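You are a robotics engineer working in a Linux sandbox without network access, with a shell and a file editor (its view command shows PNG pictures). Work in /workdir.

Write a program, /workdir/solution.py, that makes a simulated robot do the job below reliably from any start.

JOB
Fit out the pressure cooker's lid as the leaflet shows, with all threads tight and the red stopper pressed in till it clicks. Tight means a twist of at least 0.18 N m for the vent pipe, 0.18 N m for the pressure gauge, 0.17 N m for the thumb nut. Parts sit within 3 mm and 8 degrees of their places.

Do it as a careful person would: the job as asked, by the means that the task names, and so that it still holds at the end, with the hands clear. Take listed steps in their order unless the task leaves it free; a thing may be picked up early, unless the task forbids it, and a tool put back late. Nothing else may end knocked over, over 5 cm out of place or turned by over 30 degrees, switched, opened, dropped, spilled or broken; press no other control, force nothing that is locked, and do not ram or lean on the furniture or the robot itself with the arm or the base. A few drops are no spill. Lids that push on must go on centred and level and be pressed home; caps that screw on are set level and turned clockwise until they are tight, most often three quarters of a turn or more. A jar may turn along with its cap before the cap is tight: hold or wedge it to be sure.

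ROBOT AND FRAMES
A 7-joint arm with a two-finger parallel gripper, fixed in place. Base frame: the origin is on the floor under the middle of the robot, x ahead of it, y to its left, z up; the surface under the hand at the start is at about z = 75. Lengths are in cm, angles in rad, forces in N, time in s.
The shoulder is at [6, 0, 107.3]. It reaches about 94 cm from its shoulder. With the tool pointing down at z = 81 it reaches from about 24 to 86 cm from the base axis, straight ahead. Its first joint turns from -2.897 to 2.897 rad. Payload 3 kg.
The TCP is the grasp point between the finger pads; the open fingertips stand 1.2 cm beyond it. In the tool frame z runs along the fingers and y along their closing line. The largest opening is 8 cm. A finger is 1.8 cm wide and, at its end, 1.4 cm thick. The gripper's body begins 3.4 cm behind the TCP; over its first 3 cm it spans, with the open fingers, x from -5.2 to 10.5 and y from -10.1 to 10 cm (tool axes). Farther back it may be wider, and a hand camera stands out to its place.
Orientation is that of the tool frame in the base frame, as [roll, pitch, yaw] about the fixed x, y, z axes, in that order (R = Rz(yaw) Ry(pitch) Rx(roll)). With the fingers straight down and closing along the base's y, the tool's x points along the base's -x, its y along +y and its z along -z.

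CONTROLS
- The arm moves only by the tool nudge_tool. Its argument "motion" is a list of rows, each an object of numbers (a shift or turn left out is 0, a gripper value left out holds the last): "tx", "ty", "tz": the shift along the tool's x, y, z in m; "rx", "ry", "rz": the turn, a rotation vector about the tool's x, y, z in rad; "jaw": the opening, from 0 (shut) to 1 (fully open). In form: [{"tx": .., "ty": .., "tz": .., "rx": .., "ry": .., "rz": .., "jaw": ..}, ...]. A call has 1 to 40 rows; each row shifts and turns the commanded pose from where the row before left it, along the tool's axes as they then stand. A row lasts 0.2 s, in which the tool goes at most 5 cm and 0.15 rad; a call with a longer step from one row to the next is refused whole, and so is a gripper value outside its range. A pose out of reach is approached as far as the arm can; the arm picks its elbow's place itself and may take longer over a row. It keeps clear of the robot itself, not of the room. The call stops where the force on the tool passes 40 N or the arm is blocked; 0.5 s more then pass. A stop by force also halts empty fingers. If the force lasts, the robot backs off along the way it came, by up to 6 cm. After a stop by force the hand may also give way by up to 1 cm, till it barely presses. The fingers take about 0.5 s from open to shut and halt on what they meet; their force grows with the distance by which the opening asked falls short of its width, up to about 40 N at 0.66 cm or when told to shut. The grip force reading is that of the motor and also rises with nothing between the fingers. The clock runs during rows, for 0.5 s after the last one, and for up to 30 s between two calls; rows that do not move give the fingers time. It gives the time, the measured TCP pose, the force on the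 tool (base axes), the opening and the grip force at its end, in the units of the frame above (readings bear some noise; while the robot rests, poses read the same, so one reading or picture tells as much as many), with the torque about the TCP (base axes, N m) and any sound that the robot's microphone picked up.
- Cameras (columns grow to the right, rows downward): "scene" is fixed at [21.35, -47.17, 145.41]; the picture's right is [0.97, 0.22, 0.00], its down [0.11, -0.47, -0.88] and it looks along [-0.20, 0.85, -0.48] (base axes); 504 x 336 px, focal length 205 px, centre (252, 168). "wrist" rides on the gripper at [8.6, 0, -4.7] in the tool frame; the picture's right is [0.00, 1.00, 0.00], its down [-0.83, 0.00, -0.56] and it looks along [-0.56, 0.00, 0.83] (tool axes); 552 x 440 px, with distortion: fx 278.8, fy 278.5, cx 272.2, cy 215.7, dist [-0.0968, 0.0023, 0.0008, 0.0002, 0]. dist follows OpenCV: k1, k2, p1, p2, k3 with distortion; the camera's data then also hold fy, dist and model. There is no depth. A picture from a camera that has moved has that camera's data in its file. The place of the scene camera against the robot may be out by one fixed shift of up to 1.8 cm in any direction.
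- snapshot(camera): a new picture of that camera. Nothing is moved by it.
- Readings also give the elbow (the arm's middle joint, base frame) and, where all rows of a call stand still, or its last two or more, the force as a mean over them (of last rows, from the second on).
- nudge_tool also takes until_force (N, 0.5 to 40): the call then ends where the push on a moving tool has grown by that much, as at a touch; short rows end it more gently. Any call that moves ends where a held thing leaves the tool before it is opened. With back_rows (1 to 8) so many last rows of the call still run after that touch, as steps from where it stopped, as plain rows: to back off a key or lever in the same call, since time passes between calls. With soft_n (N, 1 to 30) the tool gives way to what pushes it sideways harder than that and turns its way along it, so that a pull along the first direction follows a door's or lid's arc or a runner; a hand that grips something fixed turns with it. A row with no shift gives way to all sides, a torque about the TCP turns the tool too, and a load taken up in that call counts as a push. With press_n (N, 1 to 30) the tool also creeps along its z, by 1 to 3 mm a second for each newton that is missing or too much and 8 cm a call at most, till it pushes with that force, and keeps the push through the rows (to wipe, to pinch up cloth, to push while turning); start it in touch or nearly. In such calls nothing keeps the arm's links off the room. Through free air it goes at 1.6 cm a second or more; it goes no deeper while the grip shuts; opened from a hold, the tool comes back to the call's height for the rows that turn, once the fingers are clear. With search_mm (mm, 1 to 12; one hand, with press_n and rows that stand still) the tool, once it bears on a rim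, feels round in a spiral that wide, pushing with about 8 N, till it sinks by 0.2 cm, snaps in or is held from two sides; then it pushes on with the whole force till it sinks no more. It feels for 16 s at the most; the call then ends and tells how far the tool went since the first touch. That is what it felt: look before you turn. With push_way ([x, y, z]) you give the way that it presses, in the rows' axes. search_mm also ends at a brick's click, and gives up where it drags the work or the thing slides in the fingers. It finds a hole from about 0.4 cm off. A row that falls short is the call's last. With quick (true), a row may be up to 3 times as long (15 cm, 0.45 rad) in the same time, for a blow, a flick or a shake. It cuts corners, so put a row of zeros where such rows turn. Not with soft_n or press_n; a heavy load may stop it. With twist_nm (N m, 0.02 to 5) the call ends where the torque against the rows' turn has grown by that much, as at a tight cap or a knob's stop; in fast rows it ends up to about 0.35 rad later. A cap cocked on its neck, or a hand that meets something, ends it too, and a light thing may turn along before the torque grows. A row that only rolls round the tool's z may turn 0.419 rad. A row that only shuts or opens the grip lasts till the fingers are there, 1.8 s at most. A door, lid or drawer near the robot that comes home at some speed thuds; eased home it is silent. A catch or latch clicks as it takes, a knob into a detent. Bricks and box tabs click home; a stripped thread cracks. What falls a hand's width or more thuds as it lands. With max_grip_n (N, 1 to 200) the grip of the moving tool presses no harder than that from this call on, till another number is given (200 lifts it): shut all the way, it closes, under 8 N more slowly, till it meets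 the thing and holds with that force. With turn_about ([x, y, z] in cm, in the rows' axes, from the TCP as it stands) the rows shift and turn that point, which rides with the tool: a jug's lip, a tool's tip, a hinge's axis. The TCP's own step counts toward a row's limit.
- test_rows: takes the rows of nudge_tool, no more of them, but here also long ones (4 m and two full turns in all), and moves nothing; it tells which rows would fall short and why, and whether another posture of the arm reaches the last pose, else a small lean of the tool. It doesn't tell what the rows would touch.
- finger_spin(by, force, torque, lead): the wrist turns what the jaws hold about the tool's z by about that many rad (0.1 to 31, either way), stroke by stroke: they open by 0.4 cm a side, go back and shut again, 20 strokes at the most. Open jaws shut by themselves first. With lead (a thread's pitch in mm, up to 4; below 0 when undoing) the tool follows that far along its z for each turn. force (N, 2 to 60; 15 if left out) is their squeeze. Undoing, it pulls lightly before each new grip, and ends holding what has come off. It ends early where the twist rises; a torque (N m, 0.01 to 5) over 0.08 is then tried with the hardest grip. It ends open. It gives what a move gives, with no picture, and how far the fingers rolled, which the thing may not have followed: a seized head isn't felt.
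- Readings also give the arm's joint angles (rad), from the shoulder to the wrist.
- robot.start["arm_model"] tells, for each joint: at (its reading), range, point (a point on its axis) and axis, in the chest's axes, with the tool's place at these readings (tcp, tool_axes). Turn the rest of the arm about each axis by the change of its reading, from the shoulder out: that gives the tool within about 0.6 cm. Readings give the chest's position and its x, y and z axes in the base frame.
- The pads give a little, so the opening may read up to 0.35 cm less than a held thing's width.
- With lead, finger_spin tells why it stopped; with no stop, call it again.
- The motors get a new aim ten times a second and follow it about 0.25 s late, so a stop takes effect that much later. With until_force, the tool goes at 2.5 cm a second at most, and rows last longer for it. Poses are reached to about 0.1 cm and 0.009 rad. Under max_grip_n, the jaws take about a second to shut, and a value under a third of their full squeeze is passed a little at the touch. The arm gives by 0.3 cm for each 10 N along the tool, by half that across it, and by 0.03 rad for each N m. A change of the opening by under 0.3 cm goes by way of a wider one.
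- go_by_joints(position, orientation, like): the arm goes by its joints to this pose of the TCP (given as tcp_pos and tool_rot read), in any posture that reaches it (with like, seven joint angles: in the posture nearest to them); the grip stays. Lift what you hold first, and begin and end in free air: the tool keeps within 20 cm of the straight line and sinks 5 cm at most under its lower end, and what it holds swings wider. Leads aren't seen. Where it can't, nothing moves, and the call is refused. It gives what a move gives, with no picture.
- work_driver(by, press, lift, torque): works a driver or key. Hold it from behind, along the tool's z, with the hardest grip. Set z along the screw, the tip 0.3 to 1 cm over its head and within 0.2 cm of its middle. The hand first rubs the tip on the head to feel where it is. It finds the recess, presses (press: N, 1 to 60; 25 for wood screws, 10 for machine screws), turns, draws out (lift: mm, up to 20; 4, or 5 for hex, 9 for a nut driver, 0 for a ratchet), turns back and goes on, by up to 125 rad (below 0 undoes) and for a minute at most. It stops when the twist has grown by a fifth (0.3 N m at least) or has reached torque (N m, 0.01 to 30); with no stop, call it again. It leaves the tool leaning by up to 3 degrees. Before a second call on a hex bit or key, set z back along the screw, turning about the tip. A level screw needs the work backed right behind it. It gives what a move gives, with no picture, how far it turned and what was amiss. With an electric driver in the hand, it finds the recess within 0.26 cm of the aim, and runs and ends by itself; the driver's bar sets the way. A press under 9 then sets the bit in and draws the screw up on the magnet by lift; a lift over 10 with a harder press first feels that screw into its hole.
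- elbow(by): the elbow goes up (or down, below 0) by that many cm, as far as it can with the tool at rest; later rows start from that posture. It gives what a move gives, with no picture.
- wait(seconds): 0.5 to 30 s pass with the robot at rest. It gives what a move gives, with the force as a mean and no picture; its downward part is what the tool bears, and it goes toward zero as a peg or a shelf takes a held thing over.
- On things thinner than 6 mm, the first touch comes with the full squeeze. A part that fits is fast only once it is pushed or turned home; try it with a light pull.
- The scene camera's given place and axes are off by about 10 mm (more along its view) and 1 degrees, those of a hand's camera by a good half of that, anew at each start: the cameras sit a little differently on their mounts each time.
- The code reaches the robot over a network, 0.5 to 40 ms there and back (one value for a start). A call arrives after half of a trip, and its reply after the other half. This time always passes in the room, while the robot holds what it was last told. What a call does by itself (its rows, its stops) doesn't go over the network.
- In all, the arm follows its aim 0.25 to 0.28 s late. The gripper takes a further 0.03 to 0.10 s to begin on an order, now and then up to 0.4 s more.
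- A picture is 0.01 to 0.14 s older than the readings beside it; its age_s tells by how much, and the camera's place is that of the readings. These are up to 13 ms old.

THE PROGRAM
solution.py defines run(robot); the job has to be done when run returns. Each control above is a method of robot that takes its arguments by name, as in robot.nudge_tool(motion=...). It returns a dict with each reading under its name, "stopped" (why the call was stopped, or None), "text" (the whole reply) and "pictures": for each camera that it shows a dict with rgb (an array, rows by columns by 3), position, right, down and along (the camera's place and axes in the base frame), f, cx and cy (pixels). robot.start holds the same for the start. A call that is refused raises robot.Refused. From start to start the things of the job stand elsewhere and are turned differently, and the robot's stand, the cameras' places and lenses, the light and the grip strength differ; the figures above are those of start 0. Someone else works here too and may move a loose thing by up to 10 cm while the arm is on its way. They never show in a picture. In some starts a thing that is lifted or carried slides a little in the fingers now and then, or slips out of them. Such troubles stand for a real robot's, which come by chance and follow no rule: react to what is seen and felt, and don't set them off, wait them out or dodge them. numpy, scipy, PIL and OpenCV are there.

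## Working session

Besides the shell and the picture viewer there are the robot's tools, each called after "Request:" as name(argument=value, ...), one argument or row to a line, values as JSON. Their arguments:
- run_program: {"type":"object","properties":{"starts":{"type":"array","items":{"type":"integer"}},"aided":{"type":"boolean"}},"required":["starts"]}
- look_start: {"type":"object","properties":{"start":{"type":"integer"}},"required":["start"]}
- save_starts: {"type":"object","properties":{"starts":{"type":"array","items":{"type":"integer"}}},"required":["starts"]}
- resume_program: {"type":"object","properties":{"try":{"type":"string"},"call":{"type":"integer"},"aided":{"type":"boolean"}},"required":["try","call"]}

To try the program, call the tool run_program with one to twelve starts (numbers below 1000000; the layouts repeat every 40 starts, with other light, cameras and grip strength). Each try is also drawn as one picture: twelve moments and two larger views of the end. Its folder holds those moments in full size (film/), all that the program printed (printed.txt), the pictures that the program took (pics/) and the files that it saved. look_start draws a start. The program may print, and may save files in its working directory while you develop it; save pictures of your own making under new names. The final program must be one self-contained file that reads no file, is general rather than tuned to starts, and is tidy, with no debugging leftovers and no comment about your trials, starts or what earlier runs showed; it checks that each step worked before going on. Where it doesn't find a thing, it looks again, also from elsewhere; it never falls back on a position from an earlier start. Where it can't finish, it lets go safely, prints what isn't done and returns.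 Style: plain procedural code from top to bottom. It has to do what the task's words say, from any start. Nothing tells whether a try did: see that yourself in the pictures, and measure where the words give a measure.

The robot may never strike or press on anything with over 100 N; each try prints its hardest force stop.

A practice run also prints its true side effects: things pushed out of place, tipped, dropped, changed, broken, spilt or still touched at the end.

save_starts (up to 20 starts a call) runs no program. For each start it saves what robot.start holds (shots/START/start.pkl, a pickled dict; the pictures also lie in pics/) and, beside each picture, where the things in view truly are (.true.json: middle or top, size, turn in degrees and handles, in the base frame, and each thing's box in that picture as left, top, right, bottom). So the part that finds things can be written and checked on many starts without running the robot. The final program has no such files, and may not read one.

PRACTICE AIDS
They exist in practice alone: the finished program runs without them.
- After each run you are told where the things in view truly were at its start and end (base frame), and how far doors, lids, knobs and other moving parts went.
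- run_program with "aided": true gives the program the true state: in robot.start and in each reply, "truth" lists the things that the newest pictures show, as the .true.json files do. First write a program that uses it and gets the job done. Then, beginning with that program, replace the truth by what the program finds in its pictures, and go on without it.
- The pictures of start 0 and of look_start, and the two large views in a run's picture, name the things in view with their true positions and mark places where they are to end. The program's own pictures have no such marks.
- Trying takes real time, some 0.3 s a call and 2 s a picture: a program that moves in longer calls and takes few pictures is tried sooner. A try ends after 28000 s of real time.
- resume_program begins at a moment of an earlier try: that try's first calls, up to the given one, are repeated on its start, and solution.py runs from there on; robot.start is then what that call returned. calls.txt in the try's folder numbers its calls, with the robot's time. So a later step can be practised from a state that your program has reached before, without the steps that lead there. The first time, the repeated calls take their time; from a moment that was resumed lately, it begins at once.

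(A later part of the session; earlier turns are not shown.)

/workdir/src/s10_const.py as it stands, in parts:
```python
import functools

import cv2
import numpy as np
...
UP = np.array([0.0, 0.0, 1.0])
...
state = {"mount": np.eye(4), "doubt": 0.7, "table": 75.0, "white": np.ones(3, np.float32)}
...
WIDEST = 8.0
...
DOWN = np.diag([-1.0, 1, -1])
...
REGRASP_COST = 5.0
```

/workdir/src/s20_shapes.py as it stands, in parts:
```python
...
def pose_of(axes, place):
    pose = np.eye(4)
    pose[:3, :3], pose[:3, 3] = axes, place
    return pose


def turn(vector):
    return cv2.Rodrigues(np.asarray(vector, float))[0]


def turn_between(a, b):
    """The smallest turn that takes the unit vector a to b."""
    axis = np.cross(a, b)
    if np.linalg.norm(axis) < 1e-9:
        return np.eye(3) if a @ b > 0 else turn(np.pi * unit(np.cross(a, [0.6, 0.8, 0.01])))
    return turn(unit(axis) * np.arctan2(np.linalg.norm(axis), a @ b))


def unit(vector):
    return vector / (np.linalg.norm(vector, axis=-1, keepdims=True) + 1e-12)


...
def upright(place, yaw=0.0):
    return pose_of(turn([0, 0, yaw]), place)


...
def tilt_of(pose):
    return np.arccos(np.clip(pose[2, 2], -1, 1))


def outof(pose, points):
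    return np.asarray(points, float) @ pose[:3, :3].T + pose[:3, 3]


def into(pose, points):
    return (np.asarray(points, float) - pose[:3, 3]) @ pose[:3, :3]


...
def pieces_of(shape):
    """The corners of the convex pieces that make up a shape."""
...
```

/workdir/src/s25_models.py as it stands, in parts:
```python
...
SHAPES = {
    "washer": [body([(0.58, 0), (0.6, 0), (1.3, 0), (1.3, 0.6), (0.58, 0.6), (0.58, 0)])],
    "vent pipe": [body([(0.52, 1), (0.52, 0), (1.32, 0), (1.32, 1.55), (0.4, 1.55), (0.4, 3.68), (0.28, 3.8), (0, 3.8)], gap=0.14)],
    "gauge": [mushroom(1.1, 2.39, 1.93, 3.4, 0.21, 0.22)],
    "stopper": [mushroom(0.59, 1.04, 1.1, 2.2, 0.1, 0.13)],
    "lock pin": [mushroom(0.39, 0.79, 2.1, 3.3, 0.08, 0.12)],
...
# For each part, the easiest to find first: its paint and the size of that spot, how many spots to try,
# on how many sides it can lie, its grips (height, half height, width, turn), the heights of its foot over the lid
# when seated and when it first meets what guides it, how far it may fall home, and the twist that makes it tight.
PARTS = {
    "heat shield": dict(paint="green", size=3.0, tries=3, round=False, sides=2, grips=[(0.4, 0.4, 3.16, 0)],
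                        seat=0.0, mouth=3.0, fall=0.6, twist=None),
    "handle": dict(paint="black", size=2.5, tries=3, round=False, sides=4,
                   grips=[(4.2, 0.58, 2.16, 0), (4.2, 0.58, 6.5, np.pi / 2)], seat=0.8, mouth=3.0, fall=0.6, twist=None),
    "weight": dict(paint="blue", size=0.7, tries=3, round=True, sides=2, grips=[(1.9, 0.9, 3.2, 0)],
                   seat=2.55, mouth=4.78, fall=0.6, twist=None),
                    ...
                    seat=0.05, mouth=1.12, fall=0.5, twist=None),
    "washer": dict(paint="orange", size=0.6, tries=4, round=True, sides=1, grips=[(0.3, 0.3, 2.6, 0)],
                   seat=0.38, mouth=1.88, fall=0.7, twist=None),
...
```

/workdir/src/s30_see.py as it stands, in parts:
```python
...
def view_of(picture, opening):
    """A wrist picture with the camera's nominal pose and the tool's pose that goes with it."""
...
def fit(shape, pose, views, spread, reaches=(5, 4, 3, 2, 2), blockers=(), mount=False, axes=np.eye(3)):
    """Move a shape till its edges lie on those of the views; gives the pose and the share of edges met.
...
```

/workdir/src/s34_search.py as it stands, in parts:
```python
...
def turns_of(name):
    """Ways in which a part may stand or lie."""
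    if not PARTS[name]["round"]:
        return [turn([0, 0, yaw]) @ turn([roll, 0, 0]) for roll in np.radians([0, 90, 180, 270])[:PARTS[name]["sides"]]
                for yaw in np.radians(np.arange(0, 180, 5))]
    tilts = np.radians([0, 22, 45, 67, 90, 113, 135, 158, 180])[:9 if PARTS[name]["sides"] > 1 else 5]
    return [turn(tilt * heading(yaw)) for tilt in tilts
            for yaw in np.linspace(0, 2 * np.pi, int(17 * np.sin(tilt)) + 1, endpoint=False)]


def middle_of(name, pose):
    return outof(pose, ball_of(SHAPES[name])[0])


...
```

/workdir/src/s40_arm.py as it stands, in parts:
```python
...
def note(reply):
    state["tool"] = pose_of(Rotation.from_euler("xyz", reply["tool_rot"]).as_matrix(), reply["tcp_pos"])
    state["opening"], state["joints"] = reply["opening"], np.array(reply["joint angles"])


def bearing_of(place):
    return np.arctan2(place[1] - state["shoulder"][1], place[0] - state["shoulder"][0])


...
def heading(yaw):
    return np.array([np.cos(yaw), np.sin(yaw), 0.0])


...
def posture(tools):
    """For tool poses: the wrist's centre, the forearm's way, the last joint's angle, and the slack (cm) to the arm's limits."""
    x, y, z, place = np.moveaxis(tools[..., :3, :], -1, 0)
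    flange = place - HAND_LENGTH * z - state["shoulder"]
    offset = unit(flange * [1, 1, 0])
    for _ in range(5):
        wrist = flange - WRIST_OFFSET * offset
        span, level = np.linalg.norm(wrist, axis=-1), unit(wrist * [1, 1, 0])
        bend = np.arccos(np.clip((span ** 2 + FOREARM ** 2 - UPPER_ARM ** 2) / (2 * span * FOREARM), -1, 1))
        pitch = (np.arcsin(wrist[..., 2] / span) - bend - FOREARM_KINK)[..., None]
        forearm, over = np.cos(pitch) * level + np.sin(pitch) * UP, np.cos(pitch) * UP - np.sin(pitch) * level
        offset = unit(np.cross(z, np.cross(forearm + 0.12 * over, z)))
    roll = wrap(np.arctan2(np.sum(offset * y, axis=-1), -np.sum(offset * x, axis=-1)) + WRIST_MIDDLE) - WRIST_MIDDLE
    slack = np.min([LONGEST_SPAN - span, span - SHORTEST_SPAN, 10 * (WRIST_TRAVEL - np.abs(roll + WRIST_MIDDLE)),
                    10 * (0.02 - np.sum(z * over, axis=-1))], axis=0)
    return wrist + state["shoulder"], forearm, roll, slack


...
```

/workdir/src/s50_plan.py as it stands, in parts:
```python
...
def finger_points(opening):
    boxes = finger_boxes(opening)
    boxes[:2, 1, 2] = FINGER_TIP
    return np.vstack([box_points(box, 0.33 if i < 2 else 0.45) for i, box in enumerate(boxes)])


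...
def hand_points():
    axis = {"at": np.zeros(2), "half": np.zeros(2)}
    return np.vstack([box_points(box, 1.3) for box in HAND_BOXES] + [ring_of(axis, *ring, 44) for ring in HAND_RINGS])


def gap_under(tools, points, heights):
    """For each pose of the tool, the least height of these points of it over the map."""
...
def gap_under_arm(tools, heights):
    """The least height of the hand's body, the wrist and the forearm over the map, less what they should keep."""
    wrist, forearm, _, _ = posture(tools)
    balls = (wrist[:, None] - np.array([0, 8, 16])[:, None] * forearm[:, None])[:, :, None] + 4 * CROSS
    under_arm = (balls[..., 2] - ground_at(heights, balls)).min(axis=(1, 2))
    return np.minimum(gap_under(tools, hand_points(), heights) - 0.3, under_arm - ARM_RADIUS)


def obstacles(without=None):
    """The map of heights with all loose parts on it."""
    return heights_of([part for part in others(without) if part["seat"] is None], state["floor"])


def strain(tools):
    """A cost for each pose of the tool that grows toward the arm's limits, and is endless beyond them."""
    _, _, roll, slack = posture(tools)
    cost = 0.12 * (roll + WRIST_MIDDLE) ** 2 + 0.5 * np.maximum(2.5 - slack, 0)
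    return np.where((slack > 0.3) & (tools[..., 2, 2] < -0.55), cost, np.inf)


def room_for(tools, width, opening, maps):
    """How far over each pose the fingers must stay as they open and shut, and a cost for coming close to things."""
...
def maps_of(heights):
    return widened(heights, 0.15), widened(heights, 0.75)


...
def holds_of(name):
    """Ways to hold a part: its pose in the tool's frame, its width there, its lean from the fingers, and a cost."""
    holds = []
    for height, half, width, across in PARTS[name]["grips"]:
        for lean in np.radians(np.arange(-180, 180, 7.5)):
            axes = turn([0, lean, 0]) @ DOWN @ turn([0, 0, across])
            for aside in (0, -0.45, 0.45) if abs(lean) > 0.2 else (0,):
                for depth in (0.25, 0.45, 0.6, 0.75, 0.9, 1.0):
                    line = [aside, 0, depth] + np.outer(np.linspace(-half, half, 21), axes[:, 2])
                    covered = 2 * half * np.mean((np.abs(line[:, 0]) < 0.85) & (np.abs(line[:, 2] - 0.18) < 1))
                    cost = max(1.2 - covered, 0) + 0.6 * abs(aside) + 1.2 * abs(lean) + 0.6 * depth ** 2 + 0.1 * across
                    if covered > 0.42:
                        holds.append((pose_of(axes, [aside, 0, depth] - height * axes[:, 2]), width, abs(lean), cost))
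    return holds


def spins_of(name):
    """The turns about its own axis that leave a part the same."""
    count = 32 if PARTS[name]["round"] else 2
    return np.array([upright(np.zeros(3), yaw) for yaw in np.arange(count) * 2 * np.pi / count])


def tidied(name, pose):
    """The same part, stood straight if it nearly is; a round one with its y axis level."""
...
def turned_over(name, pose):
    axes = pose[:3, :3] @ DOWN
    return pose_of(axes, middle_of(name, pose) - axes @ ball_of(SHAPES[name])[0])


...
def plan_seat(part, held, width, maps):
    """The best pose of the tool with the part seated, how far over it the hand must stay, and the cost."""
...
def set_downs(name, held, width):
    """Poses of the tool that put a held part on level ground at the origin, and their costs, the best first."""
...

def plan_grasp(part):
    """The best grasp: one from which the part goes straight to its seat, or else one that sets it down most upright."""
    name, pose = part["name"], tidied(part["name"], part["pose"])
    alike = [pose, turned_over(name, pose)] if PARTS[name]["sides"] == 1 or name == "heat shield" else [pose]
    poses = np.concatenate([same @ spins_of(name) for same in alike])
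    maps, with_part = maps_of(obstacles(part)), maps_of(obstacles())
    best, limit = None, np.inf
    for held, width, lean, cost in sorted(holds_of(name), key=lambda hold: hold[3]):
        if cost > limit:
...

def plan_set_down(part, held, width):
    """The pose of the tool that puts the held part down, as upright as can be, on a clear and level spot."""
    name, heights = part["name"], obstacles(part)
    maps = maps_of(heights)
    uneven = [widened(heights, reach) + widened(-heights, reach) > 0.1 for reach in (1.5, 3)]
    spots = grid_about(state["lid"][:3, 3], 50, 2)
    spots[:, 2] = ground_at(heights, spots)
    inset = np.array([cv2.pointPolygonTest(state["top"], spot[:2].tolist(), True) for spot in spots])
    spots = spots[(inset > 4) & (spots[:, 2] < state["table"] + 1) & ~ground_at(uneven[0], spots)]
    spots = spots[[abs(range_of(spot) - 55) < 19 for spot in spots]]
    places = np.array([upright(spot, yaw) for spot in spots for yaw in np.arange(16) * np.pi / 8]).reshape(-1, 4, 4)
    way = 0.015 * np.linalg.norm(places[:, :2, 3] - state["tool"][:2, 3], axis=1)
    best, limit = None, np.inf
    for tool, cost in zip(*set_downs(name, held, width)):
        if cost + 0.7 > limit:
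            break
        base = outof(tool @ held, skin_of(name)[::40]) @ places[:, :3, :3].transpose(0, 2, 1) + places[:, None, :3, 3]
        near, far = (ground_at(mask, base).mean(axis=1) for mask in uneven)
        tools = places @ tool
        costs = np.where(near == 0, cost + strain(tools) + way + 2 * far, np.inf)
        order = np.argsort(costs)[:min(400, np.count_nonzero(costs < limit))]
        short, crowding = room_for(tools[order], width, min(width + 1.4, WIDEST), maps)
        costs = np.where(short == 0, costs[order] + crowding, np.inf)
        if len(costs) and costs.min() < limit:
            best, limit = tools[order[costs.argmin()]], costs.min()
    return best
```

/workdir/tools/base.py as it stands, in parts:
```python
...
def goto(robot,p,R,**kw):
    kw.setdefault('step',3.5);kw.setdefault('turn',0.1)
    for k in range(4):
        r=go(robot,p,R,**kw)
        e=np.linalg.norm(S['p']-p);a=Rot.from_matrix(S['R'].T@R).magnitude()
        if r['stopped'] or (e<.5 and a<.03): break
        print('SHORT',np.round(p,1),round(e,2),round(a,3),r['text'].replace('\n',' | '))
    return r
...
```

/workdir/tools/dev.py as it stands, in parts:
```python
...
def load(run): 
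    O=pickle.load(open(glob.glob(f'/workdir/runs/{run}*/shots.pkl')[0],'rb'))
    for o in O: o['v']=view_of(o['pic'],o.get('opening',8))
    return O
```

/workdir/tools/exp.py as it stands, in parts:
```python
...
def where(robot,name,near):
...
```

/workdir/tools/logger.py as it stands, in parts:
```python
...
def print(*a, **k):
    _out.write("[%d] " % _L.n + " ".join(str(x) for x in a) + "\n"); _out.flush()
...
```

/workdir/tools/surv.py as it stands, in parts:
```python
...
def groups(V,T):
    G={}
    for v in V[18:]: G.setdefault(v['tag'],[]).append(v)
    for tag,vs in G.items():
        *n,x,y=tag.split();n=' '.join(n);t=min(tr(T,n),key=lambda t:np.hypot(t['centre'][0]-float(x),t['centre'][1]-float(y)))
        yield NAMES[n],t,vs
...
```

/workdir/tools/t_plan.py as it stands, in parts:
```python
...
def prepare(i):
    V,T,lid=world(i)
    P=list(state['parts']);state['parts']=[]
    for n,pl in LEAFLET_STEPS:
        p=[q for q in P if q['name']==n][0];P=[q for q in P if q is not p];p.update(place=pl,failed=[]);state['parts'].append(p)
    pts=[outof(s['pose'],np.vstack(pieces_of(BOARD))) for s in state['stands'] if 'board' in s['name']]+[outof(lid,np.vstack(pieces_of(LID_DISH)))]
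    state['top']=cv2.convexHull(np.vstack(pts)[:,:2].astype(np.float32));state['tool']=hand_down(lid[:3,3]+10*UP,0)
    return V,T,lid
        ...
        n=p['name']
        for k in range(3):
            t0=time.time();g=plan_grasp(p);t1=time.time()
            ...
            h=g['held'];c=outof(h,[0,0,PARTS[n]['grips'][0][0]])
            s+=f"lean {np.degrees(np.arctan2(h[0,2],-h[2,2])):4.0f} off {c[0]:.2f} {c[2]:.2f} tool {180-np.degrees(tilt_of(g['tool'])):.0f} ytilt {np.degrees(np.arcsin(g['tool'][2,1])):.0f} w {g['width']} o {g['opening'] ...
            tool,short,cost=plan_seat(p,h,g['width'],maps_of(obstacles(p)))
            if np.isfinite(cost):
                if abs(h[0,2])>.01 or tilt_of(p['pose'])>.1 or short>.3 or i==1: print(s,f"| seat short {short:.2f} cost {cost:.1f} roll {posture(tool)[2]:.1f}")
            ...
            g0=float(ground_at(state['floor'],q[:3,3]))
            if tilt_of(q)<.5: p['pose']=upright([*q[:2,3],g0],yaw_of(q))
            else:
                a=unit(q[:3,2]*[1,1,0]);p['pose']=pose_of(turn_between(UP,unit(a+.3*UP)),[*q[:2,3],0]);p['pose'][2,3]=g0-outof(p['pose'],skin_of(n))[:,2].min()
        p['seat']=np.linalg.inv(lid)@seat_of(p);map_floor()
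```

```bash
cd /workdir; 
python - <<'E'
s=open('src/s50_plan.py').read()
a=s.index('def plan_grasp');b=s.index('def plan_set_down')
s=s[:a]+'''def neat_grasps(name, pose):
    """Grasps with the pads flat on a part's sides: the tool's poses, the hold, its width and its cost."""
    alike = [pose, turned_over(name, pose)] if PARTS[name]["flips"] else [pose]
    poses = np.concatenate([same @ spins_of(name) for same in alike])
    return [(poses @ np.linalg.inv(held), held, width, cost) for held, width, cost in holds_of(name)]


def rough_grasps(name, pose):
    """Grasps from any side, good enough to fetch a part from where no neat one reaches."""
    corners, grasps = outof(pose, np.vstack(pieces_of(SHAPES[name]))), []
    bulk = outof(pose, [0, 0, PARTS[name]["grips"][0][0]])
    for yaw in np.arange(40) * np.pi / 20:
        across = heading(yaw + np.pi / 2)
        spans = (corners - bulk) @ across
        width, slant = round(np.ptp(spans), 1), abs(pose[:3, 2] @ across)
        middle = bulk + across * (spans.max() + spans.min()) / 2
        for lean in np.radians(np.arange(-55, 56, 5)) if width < WIDEST - 0.7 else ():
            axes = turn([0, 0, yaw]) @ turn([0, lean, 0]) @ DOWN
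            for aside, depth in ((0, 0.6), (0, 0.8), (0, 0.95), (0.4, 0.9), (-0.4, 0.9)):
                tool = pose_of(axes, middle - axes @ [aside, 0, depth])
                cost = 4 * slant * np.sqrt(1 - slant ** 2) + slant + 0.5 * abs(lean) + abs(aside) + depth
                grasps.append((tool[None], np.linalg.inv(tool) @ pose, width, cost))
    return grasps


def best_grasp(part, grasps, neat):
    """Of these grasps, the best to take the part straight to its seat, or else to set it down most upright."""
    maps, with_part = maps_of(obstacles(part)), maps_of(obstacles())
    best, limit = None, np.inf
    for tools, held, width, cost in sorted(grasps, key=lambda grasp: grasp[3]):
        if cost > limit:
            break
        costs = cost + strain(tools)
        for failed in part["failed"]:
            costs += 1.5 * (np.einsum("nij,ij->n", tools[:, :3, :3], failed[:3, :3]) > 2.8)
        tools, costs = tools[costs < limit], costs[costs < limit]
        for margin, extra in ((1.4, 0), (0.8, 0.6), (2.4, 0.6)) if len(tools) else ():
            opening = min(width + margin, WIDEST)
            short, crowding = room_for(tools, width, opening, maps)
            clear = (short == 0) & (room_for(tools, opening, opening, with_part)[0] == 0)
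            totals = np.where(clear, costs + crowding + extra, np.inf)
            if totals.min() < limit:
                direct = plan_seat(part, held, width, maps)[2] if neat else np.inf
                onward = min([direct, *(REGRASP_COST + set_downs(part["name"], held, width)[1])]) if neat else 0
                if totals.min() + onward < limit:
                    limit = totals.min() + onward
                    best = {"tool": tools[totals.argmin()], "held": held, "width": width, "opening": opening,
                            "neat": neat, "direct": onward == direct}
                break
    return best


def plan_grasp(part):
    name, pose = part["name"], tidied(part["name"], part["pose"])
    return best_grasp(part, neat_grasps(name, pose), True) or best_grasp(part, rough_grasps(name, pose), False)


def strain_of_regrasp(poses):
    """For parts that will fall on their sides: how hard it would be to take them up again, leaning toward their tops."""
    tops = np.arctan2(poses[:, 1, 2], poses[:, 0, 2])
    lying = np.array([upright(pose[:3, 3], top) for pose, top in zip(poses, tops)])
    return np.minimum(strain(lying @ pose_of(turn([0, 0.8, 0]) @ DOWN, UP)), 3)


'''+s[b:]
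s=s.replace('''        order = np.argsort(costs)[:min''','''        if tilt_of(tool @ held) > 0.45:
            costs += strain_of_regrasp(tools @ held)
        order = np.argsort(costs)[:min''')
s=s.replace('''holds.append((pose_of(axes, [aside, 0, depth] - height * axes[:, 2]), width, abs(lean), cost))''','''holds.append((pose_of(axes, [aside, 0, depth] - height * axes[:, 2]), width, cost))''')
s=s.replace('its width there, its lean from the fingers, and a cost','its width there, and a cost')
open('src/s50_plan.py','w').write(s)
s=open('src/s25_models.py').read()
import re
s=re.sub(r'round=(True|False), sides=(\d)',lambda m:m.group(0)+', flips=%s'%(m.group(2)=='1'),s)
s=s.replace('round=False, sides=2, flips=False','round=False, sides=2, flips=True').replace('round=True, sides=1','round=True, sides=2')
open('src/s25_models.py','w').write(s)
s=open('src/s34_search.py').read()
s=s.replace('[:9 if PARTS[name]["sides"] > 1 else 5]','[:5 if PARTS[name]["flips"] else 9]').replace('[:PARTS[name]["sides"]]','[:2 if PARTS[name]["flips"] else 4]')
open('src/s34_search.py','w').write(s)
s=open('src/s25_models.py').read()
s=re.sub(r'sides=\d, ','',s).replace('on how many sides it can lie','whether it is round and whether it is the same upside down')
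open('src/s25_models.py','w').write(s)
s=open('src/s40_arm.py').read()
s=s.replace('10 * (0.02 - np.sum','20 * (0.04 - np.sum')
open('src/s40_arm.py','w').write(s)
s=open('tools/t_plan.py').read()
s=s.replace("if np.isfinite(cost):","if g['direct']:").replace("""s+=f"lean""","""s+=('' if g['neat'] else 'ROUGH slant %.0f '%np.degrees(np.arcsin(h[1,2])))+f"lean""").replace('if tilt_of(q)<.5:','if tilt_of(q)<(.5 if n in ("gauge","handle") else .25 if n in ("stopper","lock pin") else .7):').replace('a=unit(q[:3,2]*[1,1,0]);p[\'pose\']=pose_of(turn_between(UP,unit(a+.3*UP)),[*q[:2,3],0])','a=unit(q[:3,2]*[1,1,0]);p[\'pose\']=pose_of(turn_between(q[:3,2],unit(a+{"stopper":.42,"vent pipe":-.42}.get(n,0)*UP))@q[:3,:3],[*q[:2,3],0])').replace(' or i==1','').replace('range(3)','range(4)')
s=s.replace("p.update(place=pl,failed=[])","p.update(place=pl,failed=[]);p['pose']=close.get((n,tuple(np.round(p['pose'][:2,3]/1))),p['pose'])")
s=s.replace("    P=list(state['parts'])","""    close={}
    for n,t,vs in groups(V,T):
        p=min([p for p in state['parts'] if p['name']==n],key=lambda p:np.linalg.norm(middle_of(n,p['pose'])-t['centre']))
        p['pose']=fit(SHAPES[n],p['pose'],vs,[1,1,1,.3,.3,.3],(6,4,3,2,2))[0]
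    P=list(state['parts'])""")
open('tools/t_plan.py','w').write(s)
E
export OMP_NUM_THREADS=1 OPENBLAS_NUM_THREADS=1
(python tools/t_plan.py 0 > /tmp/o0 2>&1 & python tools/t_plan.py 1 > /tmp/o1 2>&1; wait); cat /tmp/o0 /tmp/o1
```

```text
start 1
  stopper     tilt  67 r 84  NO GRASP!!
  lock pin    tilt   1 r 79 lean   -7 off 0.00 0.75 tool 8 ytilt 0 w 1.58 o 1.4 roll 0.4 slack 3.7 t 0.5 | seat short 0.01 cost 0.1 roll -0.9
start 7
  gauge       tilt  57 r 73 lean  -15 off 0.00 0.45 tool 42 ytilt -9 w 4.78 o 1.4 roll -0.8 slack 2.8 t 2.2 | set down tilt 0 tool 15 r 65 t 0.4
  lock pin    tilt   0 r 84 lean  -23 off 0.00 0.75 tool 23 ytilt 0 w 1.58 o 1.4 roll 0.0 slack 2.7 t 0.9 | seat short 0.22 cost 0.6 roll -2.0
  thumb nut   tilt  28 r 47 lean   23 off 0.00 0.90 tool 6 ytilt 0 w 2.3 o 1.4 roll -0.8 slack 3.5 t 6.0 | set down tilt 0 tool 22 r 61 t 0.4
start 9
  vent pipe   tilt 113 r 83 lean  135 off 0.00 0.45 tool 22 ytilt 0 w 2.62 o 1.4 roll -2.9 slack 2.6 t 1.3 | set down tilt 88 tool 48 r 66 t 0.5
  vent pipe   tilt 113 r 66 lean  -82 off 0.00 0.90 tool 32 ytilt -10 w 2.62 o 1.4 roll -0.6 slack 10.1 t 2.4 | set down tilt 50 tool 32 r 66 t 0.5
  vent pipe   tilt 113 r 66 lean  -82 off 0.00 0.90 tool 32 ytilt -10 w 2.62 o 1.4 roll -0.6 slack 10.1 t 2.4 | set down tilt 50 tool 32 r 66 t 0.4
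  vent pipe   tilt 113 r 66 lean  -82 off 0.00 0.90 tool 32 ytilt -10 w 2.62 o 1.4 roll -0.6 slack 10.1 t 2.4 | set down tilt 50 tool 32 r 66 t 0.4
start 20
  stopper     tilt 179 r 72 lean -128 off -0.45 1.00 tool 53 ytilt -0 w 2.08 o 1.4 roll -1.0 slack 5.5 t 3.6 | set down tilt 98 tool 30 r 74 t 0.4
  stopper     tilt  67 r 74 lean  -23 off 0.00 0.75 tool 45 ytilt 0 w 2.08 o 1.4 roll -1.0 slack 3.1 t 0.9 | seat short 0.31 cost 0.7 roll -1.5
  thumb nut   tilt   0 r 84 lean  -23 off 0.00 0.90 tool 22 ytilt 0 w 2.3 o 1.4 roll -0.3 slack 2.4 t 3.2 | set down tilt 0 tool 22 r 73 t 0.4
  weight      tilt   0 r 78 lean   -7 off 0.00 0.25 tool 8 ytilt -0 w 3.2 o 1.4 roll -0.9 slack 3.4 t 0.1 | seat short 0.00 cost 0.0 roll -0.8
start 30
  vent pipe   tilt   0 r 82 lean   15 off 0.00 0.75 tool 15 ytilt -0 w 2.62 o 1.4 roll -2.6 slack 2.5 t 2.3 | set down tilt 0 tool 15 r 64 t 0.4
  handle      tilt  93 r 51 lean   82 off 0.00 0.45 tool 10 ytilt -0 w 6.5 o 1.4 roll -1.3 slack 2.3 t 1.4 | set down tilt 32 tool 50 r 63 t 0.4
  handle      tilt  90 r 63 lean  -38 off 0.00 0.60 tool 52 ytilt -0 w 6.5 o 1.4 roll -0.7 slack 6.9 t 1.8 | set down tilt 0 tool 38 r 67 t 0.4
start 34
  lock pin    tilt 138 r 56 lean  128 off -0.45 1.00 tool 14 ytilt -7 w 1.58 o 1.4 roll 1.8 slack 2.4 t 4.5 | set down tilt 78 tool 50 r 59 t 0.5
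  lock pin    tilt  90 r 59 lean  -38 off -0.45 0.90 tool 52 ytilt 0 w 1.58 o 1.4 roll -0.7 slack 2.7 t 2.2 | seat short 0.34 cost 1.1 roll -2.3
  handle      tilt   0 r 79 lean   -7 off 0.00 0.25 tool 7 ytilt 0 w 6.5 o 1.4 roll -0.1 slack 3.9 t 0.1 | seat short 0.00 cost 0.0 roll -0.2
  thumb nut   tilt   0 r 85 lean  -23 off 0.00 1.00 tool 22 ytilt 0 w 2.3 o 1.4 roll -0.6 slack 1.1 t 2.8 | set down tilt 0 tool 22 r 72 t 0.4
start 5
  vent pipe   tilt  26 r 60 lean    0 off 0.00 0.75 tool 26 ytilt 0 w 2.62 o 1.4 roll -0.6 slack 12.4 t 0.3 | seat short 0.00 cost 0.0 roll -1.5
  gauge       tilt   0 r 85 lean  -30 off 0.00 0.45 tool 30 ytilt 0 w 4.78 o 1.4 roll 0.0 slack 2.7 t 1.3 | set down tilt 0 tool 30 r 68 t 0.5
  lock pin    tilt  84 r 90 ROUGH slant -14 lean  -54 off 0.00 0.95 tool 30 ytilt 0 w 1.9 o 1.4 roll -2.8 slack 0.4 t 3.8 | set down tilt 21 tool 38 r 72 t 0.5
  lock pin    tilt  90 r 72 lean  -75 off 0.00 1.00 tool 15 ytilt 0 w 1.58 o 1.4 roll -0.8 slack 2.3 t 2.7 | set down tilt 40 tool 35 r 66 t 0.5
  lock pin    tilt  90 r 66 lean  -53 off -0.45 1.00 tool 38 ytilt 0 w 1.58 o 1.4 roll -0.7 slack 4.5 t 3.3 | seat short 0.67 cost 1.8 roll -2.5
  thumb nut   tilt  29 r 65 lean   -7 off 0.00 0.75 tool 21 ytilt 0 w 2.3 o 1.4 roll -1.4 slack 9.2 t 7.6 | set down tilt 0 tool 8 r 72 t 0.4
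  weight      tilt  86 r 70 lean  -45 off -0.45 0.60 tool 42 ytilt -11 w 3.2 o 1.4 roll -0.6 slack 0.6 t 1.5 | seat short 0.00 cost 0.4 roll -2.6
start 8
  vent pipe   tilt  21 r 44 lean   15 off 0.00 0.75 tool 9 ytilt -8 w 2.62 o 1.4 roll 0.5 slack 2.5 t 2.8 | set down tilt 0 tool 15 r 58 t 0.5
  thumb nut   tilt   1 r 81 lean  -15 off 0.00 0.90 tool 15 ytilt 0 w 2.3 o 1.4 roll -0.5 slack 2.9 t 4.4 | set down tilt 0 tool 15 r 69 t 0.4
  thumb nut   tilt  91 r 64 lean  -45 off 0.00 0.75 tool 46 ytilt 0 w 2.3 o 1.4 roll 0.6 slack 3.7 t 3.9 | set down tilt 15 tool 30 r 74 t 0.4
start 15
  vent pipe   tilt   1 r 82 lean   23 off -0.45 0.75 tool 23 ytilt -0 w 2.62 o 1.4 roll -2.3 slack 3.3 t 2.2 | set down tilt 0 tool 22 r 65 t 0.5
  gauge       tilt  58 r 70 lean  -38 off 0.00 0.25 tool 22 ytilt -9 w 4.78 o 1.4 roll -0.2 slack 2.1 t 1.7 | set down tilt 3 tool 35 r 64 t 0.4
  weight      tilt  87 r 64 lean   75 off 0.45 0.90 tool 16 ytilt 11 w 3.2 o 1.4 roll -1.6 slack 11.8 t 3.4 | set down tilt 25 tool 50 r 65 t 0.5
start 27
  vent pipe   tilt 114 r 38 lean   98 off 0.00 0.60 tool 20 ytilt -10 w 2.62 o 1.4 roll 1.8 slack 1.8 t 2.7 | set down tilt 48 tool 50 r 49 t 0.5
  vent pipe   tilt 113 r 49 lean   82 off 0.00 0.45 tool 30 ytilt 0 w 2.62 o 1.4 roll -2.5 slack 10.9 t 2.6 | set down tilt 32 tool 50 r 47 t 0.5
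  thumb nut   tilt   1 r 29 lean    7 off 0.00 0.75 tool 7 ytilt -0 w 2.3 o 1.4 roll -0.1 slack 2.0 t 6.4 | set down tilt 0 tool 8 r 64 t 0.5
  weight      tilt   0 r 78 lean   30 off 0.00 0.25 tool 30 ytilt -0 w 3.2 o 1.4 roll -1.5 slack 4.4 t 0.4 | seat short 0.00 cost 0.0 roll -0.8
start 33
  gauge       tilt   1 r 88 lean   38 off 0.00 0.60 tool 37 ytilt 0 w 4.78 o 1.4 roll -2.4 slack 0.3 t 0.8 | set down tilt 0 tool 38 r 71 t 0.4
  thumb nut   tilt  27 r 68 lean    0 off 0.00 0.75 tool 27 ytilt 0 w 2.3 o 1.4 roll 0.8 slack 6.1 t 1.1 | seat short 0.00 cost 0.4 roll -2.3
start 38
  vent pipe   tilt  90 r 53 lean   75 off 0.00 0.60 tool 15 ytilt 0 w 2.62 o 1.4 roll -1.6 slack 3.6 t 2.4 | set down tilt 25 tool 50 r 64 t 0.4
  thumb nut   tilt   1 r 74 lean  -15 off 0.45 0.75 tool 15 ytilt -0 w 2.3 o 1.4 roll -2.1 slack 3.6 t 5.7 | set down tilt 0 tool 15 r 67 t 0.4
```

```bash
cd /workdir; export OMP_NUM_THREADS=1 OPENBLAS_NUM_THREADS=1
cat > /tmp/a.py <<'E'
__name__='x'
exec(open('/workdir/tools/t_plan.py').read())
V,T,lid=prepare(1)
p=state['parts'][4];print(p['pose'],np.degrees(bearing_of(p['pose'][:3,3])),np.degrees(np.arctan2(p['pose'][1,2],p['pose'][0,2])),into(lid,p['pose'][:3,3]),[(s['name'],into(s['pose'],p['pose'][:3,3])) for s in state['stands']])
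vs=[v for n,t,vs in groups(V,T) if n=='stopper' for v in vs]
cv2.imwrite('v/a.png',np.hstack([v['rgb'][...,::-1] for v in vs]))
G=rough_grasps('stopper',p['pose']);tools=np.array([g[0][0] for g in G]);st=strain(tools);ok=np.isfinite(st);print(ok.sum())
maps=maps_of(obstacles(p));t=tools[ok]
f=gap_under(t,finger_points(3.5),maps[0]);h=gap_under(t,hand_points(),maps[1])-.3;a=gap_under_arm(t,maps[1])
print(f.max(),h.max(),a.max(),np.minimum(f,h).max(),np.minimum(f,a).max())
E
python /tmp/a.py
```

```text
[[ 0.954  0.221 -0.202 18.761]
 [ 0.091  0.429  0.899 83.009]
 [ 0.286 -0.876  0.39  75.551]
 [ 0.     0.     0.     1.   ]] 81.2602400783821 102.67272207024787 [-40.368  14.889  -3.272] [('valve board', array([-11.101,  12.825,   0.524])), ('handle board', array([-75.457,  14.561,   0.476])), ('leaflet', array([-50.358,  -5.281,   0.517]))]
625
0.6129633956647638 1.7371093821750463 1.7371093821750463 -0.06772199753222025 -0.06772199753222025
```

View /workdir/v/a.png

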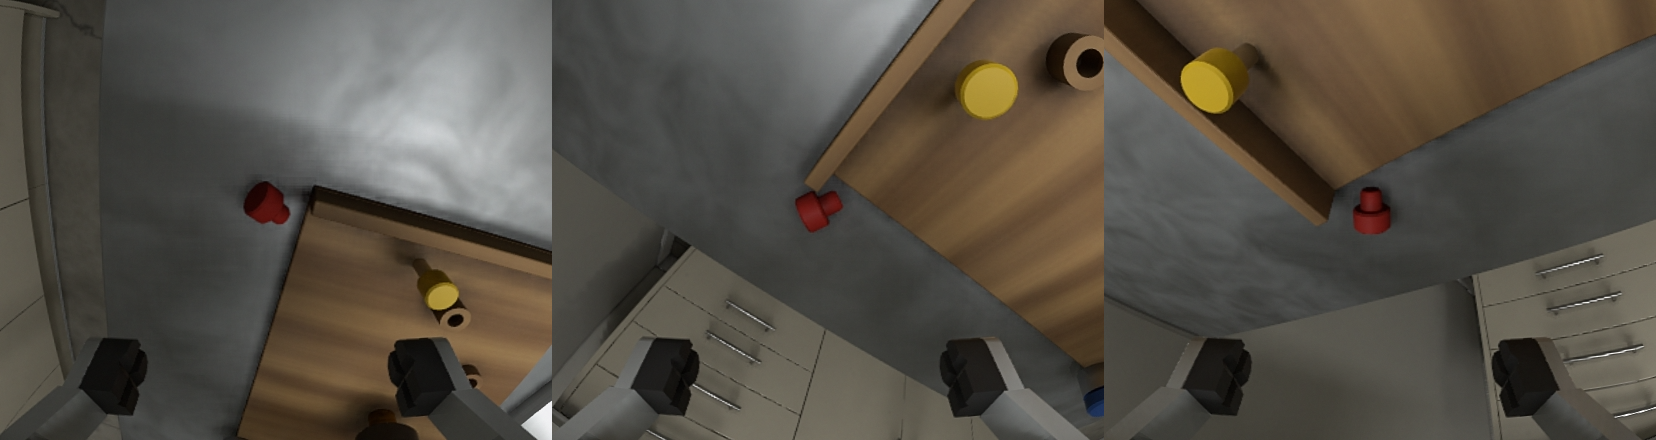

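```bash
cd /workdir; export OMP_NUM_THREADS=1 OPENBLAS_NUM_THREADS=1
cat >> /tmp/a.py <<'E'
for nm,G in (('rough',G),('neat',neat_grasps('stopper',tidied('stopper',p['pose'])))):
  R=[]
  for tools,held,w,c in G:
    ok=np.isfinite(strain(tools));t=tools[ok]
    if not len(t): continue
    f=np.minimum(gap_under(t,finger_points(w+.8),maps[0]),gap_under(t,finger_points(w),maps[0]));a=gap_under_arm(t,maps[1])
    for k in range(len(t)): R.append((min(f[k]-.08,a[k]),f[k],a[k],w,180-np.degrees(tilt_of(t[k])),*posture(t[k])[2:],*outof(held,[0,0,1.62]),np.degrees(np.arcsin(held[1,2]))))
  R=np.array(sorted(R,reverse=True));print(nm);print(R[:10].round(2))
E
python /tmp/a.py | tail -22
```

```text
rough
[[ -0.07   0.59  -0.07   2.3   35.     1.92   0.78  -0.4    0.01   0.9   21.39]
 [ -0.35  -0.27   0.3    2.6   55.    -1.39   0.69  -0.4   -0.36   0.9  -63.17]
 [ -0.5   -0.34  -0.5    2.3   35.     1.9    0.87   0.     0.01   0.8   21.39]
 [ -0.55  -0.11  -0.55   2.1   25.    -0.66   0.73   0.4   -0.     0.9   -4.91]
 [ -0.57  -0.49   1.38   2.6   45.    -1.58   0.52   0.    -0.36   0.95 -63.17]
 [ -0.61  -0.53   0.69   2.6   50.    -1.48   0.66  -0.    -0.36   0.95 -63.17]
 [ -0.65  -0.57  -0.38   2.3   35.     1.9    0.94   0.     0.01   0.95  21.39]
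 [ -0.65  -0.57   0.     2.6   55.    -1.39   0.73  -0.    -0.36   0.95 -63.17]
 [ -0.66  -0.58   0.78   2.6   30.    -1.98   0.65   0.4   -0.32   0.9  -57.75]
 [ -0.66  -0.58   0.29   2.6   30.     1.16   0.65  -0.4    0.32   0.9   57.75]]
neat
[[-0.26 -0.18 -0.02  2.08 22.93 -0.51  0.44  0.45  0.    0.75  0.  ]
 [-0.34 -0.26  1.78  2.08 25.41 -3.41  1.44 -0.45  0.    0.9   0.  ]
 [-0.34 -0.26  1.12  2.08 25.41 -0.26  1.44  0.45  0.    0.9   0.  ]
 [-0.36 -0.28  1.51  2.08 25.41 -3.41  1.26 -0.45  0.    0.6   0.  ]
 [-0.36 -0.28  0.85  2.08 25.41 -0.27  1.26  0.45  0.    0.6   0.  ]
 [-0.38 -0.3   0.27  2.08 31.69 -3.08  1.78 -0.45  0.    0.9   0.  ]
 [-0.38 -0.3   0.27  2.08 31.69  0.06  1.78  0.45  0.    0.9   0.  ]
 [-0.39 -0.31 -0.15  2.08 22.93 -0.51  0.36  0.45  0.    0.6   0.  ]
 [-0.42 -0.34  1.26  2.08 22.93 -0.51  0.57  0.45  0.    1.    0.  ]
 [-0.43 -0.35  1.65  2.08 25.41 -3.41  1.35 -0.45  0.    0.75  0.  ]]
```

```bash
cd /workdir; export OMP_NUM_THREADS=1 OPENBLAS_NUM_THREADS=1
python - <<'E'
s=open('src/s50_plan.py').read()
s=s.replace("for aside in (0, -0.45, 0.45) if abs(lean) > 0.2 else (0,):","for aside in (0, -0.35, 0.35, -0.65, 0.65) if abs(lean) > 0.2 else (0,):")
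s=s.replace("+ 0.6 * abs(aside) +","+ 1.6 * aside ** 2 + 0.2 * abs(aside) +")
s=s.replace("((0, 0.6), (0, 0.8), (0, 0.95), (0.4, 0.9), (-0.4, 0.9))","itertools.product((0, -0.35, 0.35, -0.65, 0.65), (0.55, 0.8, 1.0))")
s=s.replace("+ abs(aside) + depth","+ 2 * abs(aside) + depth")
s=s.replace("((1.4, 0), (0.8, 0.6), (2.4, 0.6))","((1.4, 0), (0.8, 0.6), (2.4, 0.8))")
open('src/s50_plan.py','w').write(s)
s=open('src/s10_const.py').read()
s=s.replace('import functools\n','import functools\nimport itertools\n');open('src/s10_const.py','w').write(s)
E
cat > /tmp/a.py <<'E'
__name__='x'
exec(open('/workdir/tools/t_plan.py').read())
V,T,lid=prepare(1)
p=state['parts'][4];t0=time.time();g=plan_grasp(p);print(g,time.time()-t0, posture(g['tool'])[2:],outof(g['held'],[0,0,1.62]))
E
python /tmp/a.py
```

```text
{'tool': array([[-0.202,  0.974,  0.107, 18.207],
       [ 0.899,  0.141,  0.416, 84.675],
       [ 0.39 ,  0.18 , -0.903, 77.249],
       [ 0.   ,  0.   ,  0.   ,  1.   ]]), 'held': array([[-0.  ,  0.  ,  1.  , -2.27],
       [ 0.  ,  1.  ,  0.  ,  0.  ],
       [-1.  ,  0.  , -0.  ,  0.9 ],
       [ 0.  ,  0.  ,  0.  ,  1.  ]]), 'width': 2.08, 'opening': 3.48, 'neat': True, 'direct': np.False_} 2.0228898525238037 (np.float64(-3.406231154157288), np.float64(1.2931942294110854)) [-0.65  0.    0.9 ]
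```

```bash
cd /workdir; export OMP_NUM_THREADS=1 OPENBLAS_NUM_THREADS=1
cat > /tmp/a.py <<'E'
exec(open('/workdir/tools/surv.py').read())
import re
for i in range(0,40,3):
    S=pickle.load(open(f'shots/{i}/start.pkl','rb'));note(S);v=view_of(S['pictures']['wrist'],8)
    d=np.linalg.inv(state['tool'])@v['tool'];print(i,d[:3,3],cv2.Rodrigues(d[:3,:3])[0].ravel(),S['chest position'],S['arm_model']['point'][0],list(S.keys()) if i==0 else '')
E
python /tmp/a.py; head -5 data/012_start5/calls.txt
```

```text
0 [ 0.05  -0.033  0.009] [-0.     0.002 -0.   ] [0.0, 0.0, 107.31] [6.0, 0.0, 0.0] ['stopped', 'text', 'clock', 'tcp_pos', 'tool_rot', 'contact_force', 'moment', 'opening', 'grasp_force', 'joint angles', 'elbow', 'chest position', 'chest axes', 'pictures', 'arm_model']
3 [ 0.023 -0.011 -0.025] [ 0.001  0.001 -0.001] [-0.0, 0.0, 107.29] [6.0, 0.0, 0.0] 
6 [-0.008  0.015  0.013] [0.002 0.    0.   ] [-0.0, -0.02, 107.29] [6.0, 0.0, 0.0] 
9 [0.005 0.014 0.029] [-0.001  0.001 -0.   ] [-0.0, -0.01, 107.27] [6.0, 0.0, 0.0] 
12 [0.006 0.023 0.021] [-0.     0.001 -0.002] [0.0, 0.01, 107.3] [6.0, 0.0, 0.0] 
15 [ 0.002  0.022 -0.016] [-0.001  0.    -0.002] [-0.01, 0.0, 107.3] [6.0, 0.0, 0.0] 
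18 [ 0.047 -0.049 -0.026] [ 0.002 -0.001  0.001] [-0.01, 0.0, 107.31] [6.0, 0.0, 0.0] 
21 [ 0.061  0.017 -0.03 ] [-0.002  0.002  0.001] [0.01, 0.0, 107.3] [6.0, 0.0, 0.0] 
24 [ 0.017 -0.023  0.003] [-0.     0.001  0.   ] [0.0, -0.02, 107.3] [6.0, 0.0, 0.0] 
27 [ 0.006 -0.04  -0.   ] [-0.002  0.001  0.001] [0.01, 0.0, 107.31] [6.0, 0.0, 0.0] 
30 [ 0.022 -0.057 -0.017] [ 0.  0. -0.] [-0.01, -0.0, 107.29] [6.0, 0.0, 0.0] 
33 [ 0.015 -0.021 -0.011] [-0.001  0.001  0.   ] [-0.01, -0.02, 107.31] [6.0, 0.0, 0.0] 
36 [0.008 0.003 0.005] [ 0.001  0.002 -0.   ] [-0.0, 0.01, 107.28] [6.0, 0.0, 0.0] 
39 [-0.003 -0.019  0.002] [0.    0.001 0.002] [0.0, 0.01, 107.29] [6.0, 0.0, 0.0] 
1 2.1 s nudge_tool
2 3.1 s wait
3 3.1 s snapshot
4 6.7 s nudge_tool
5 7.7 s wait
```

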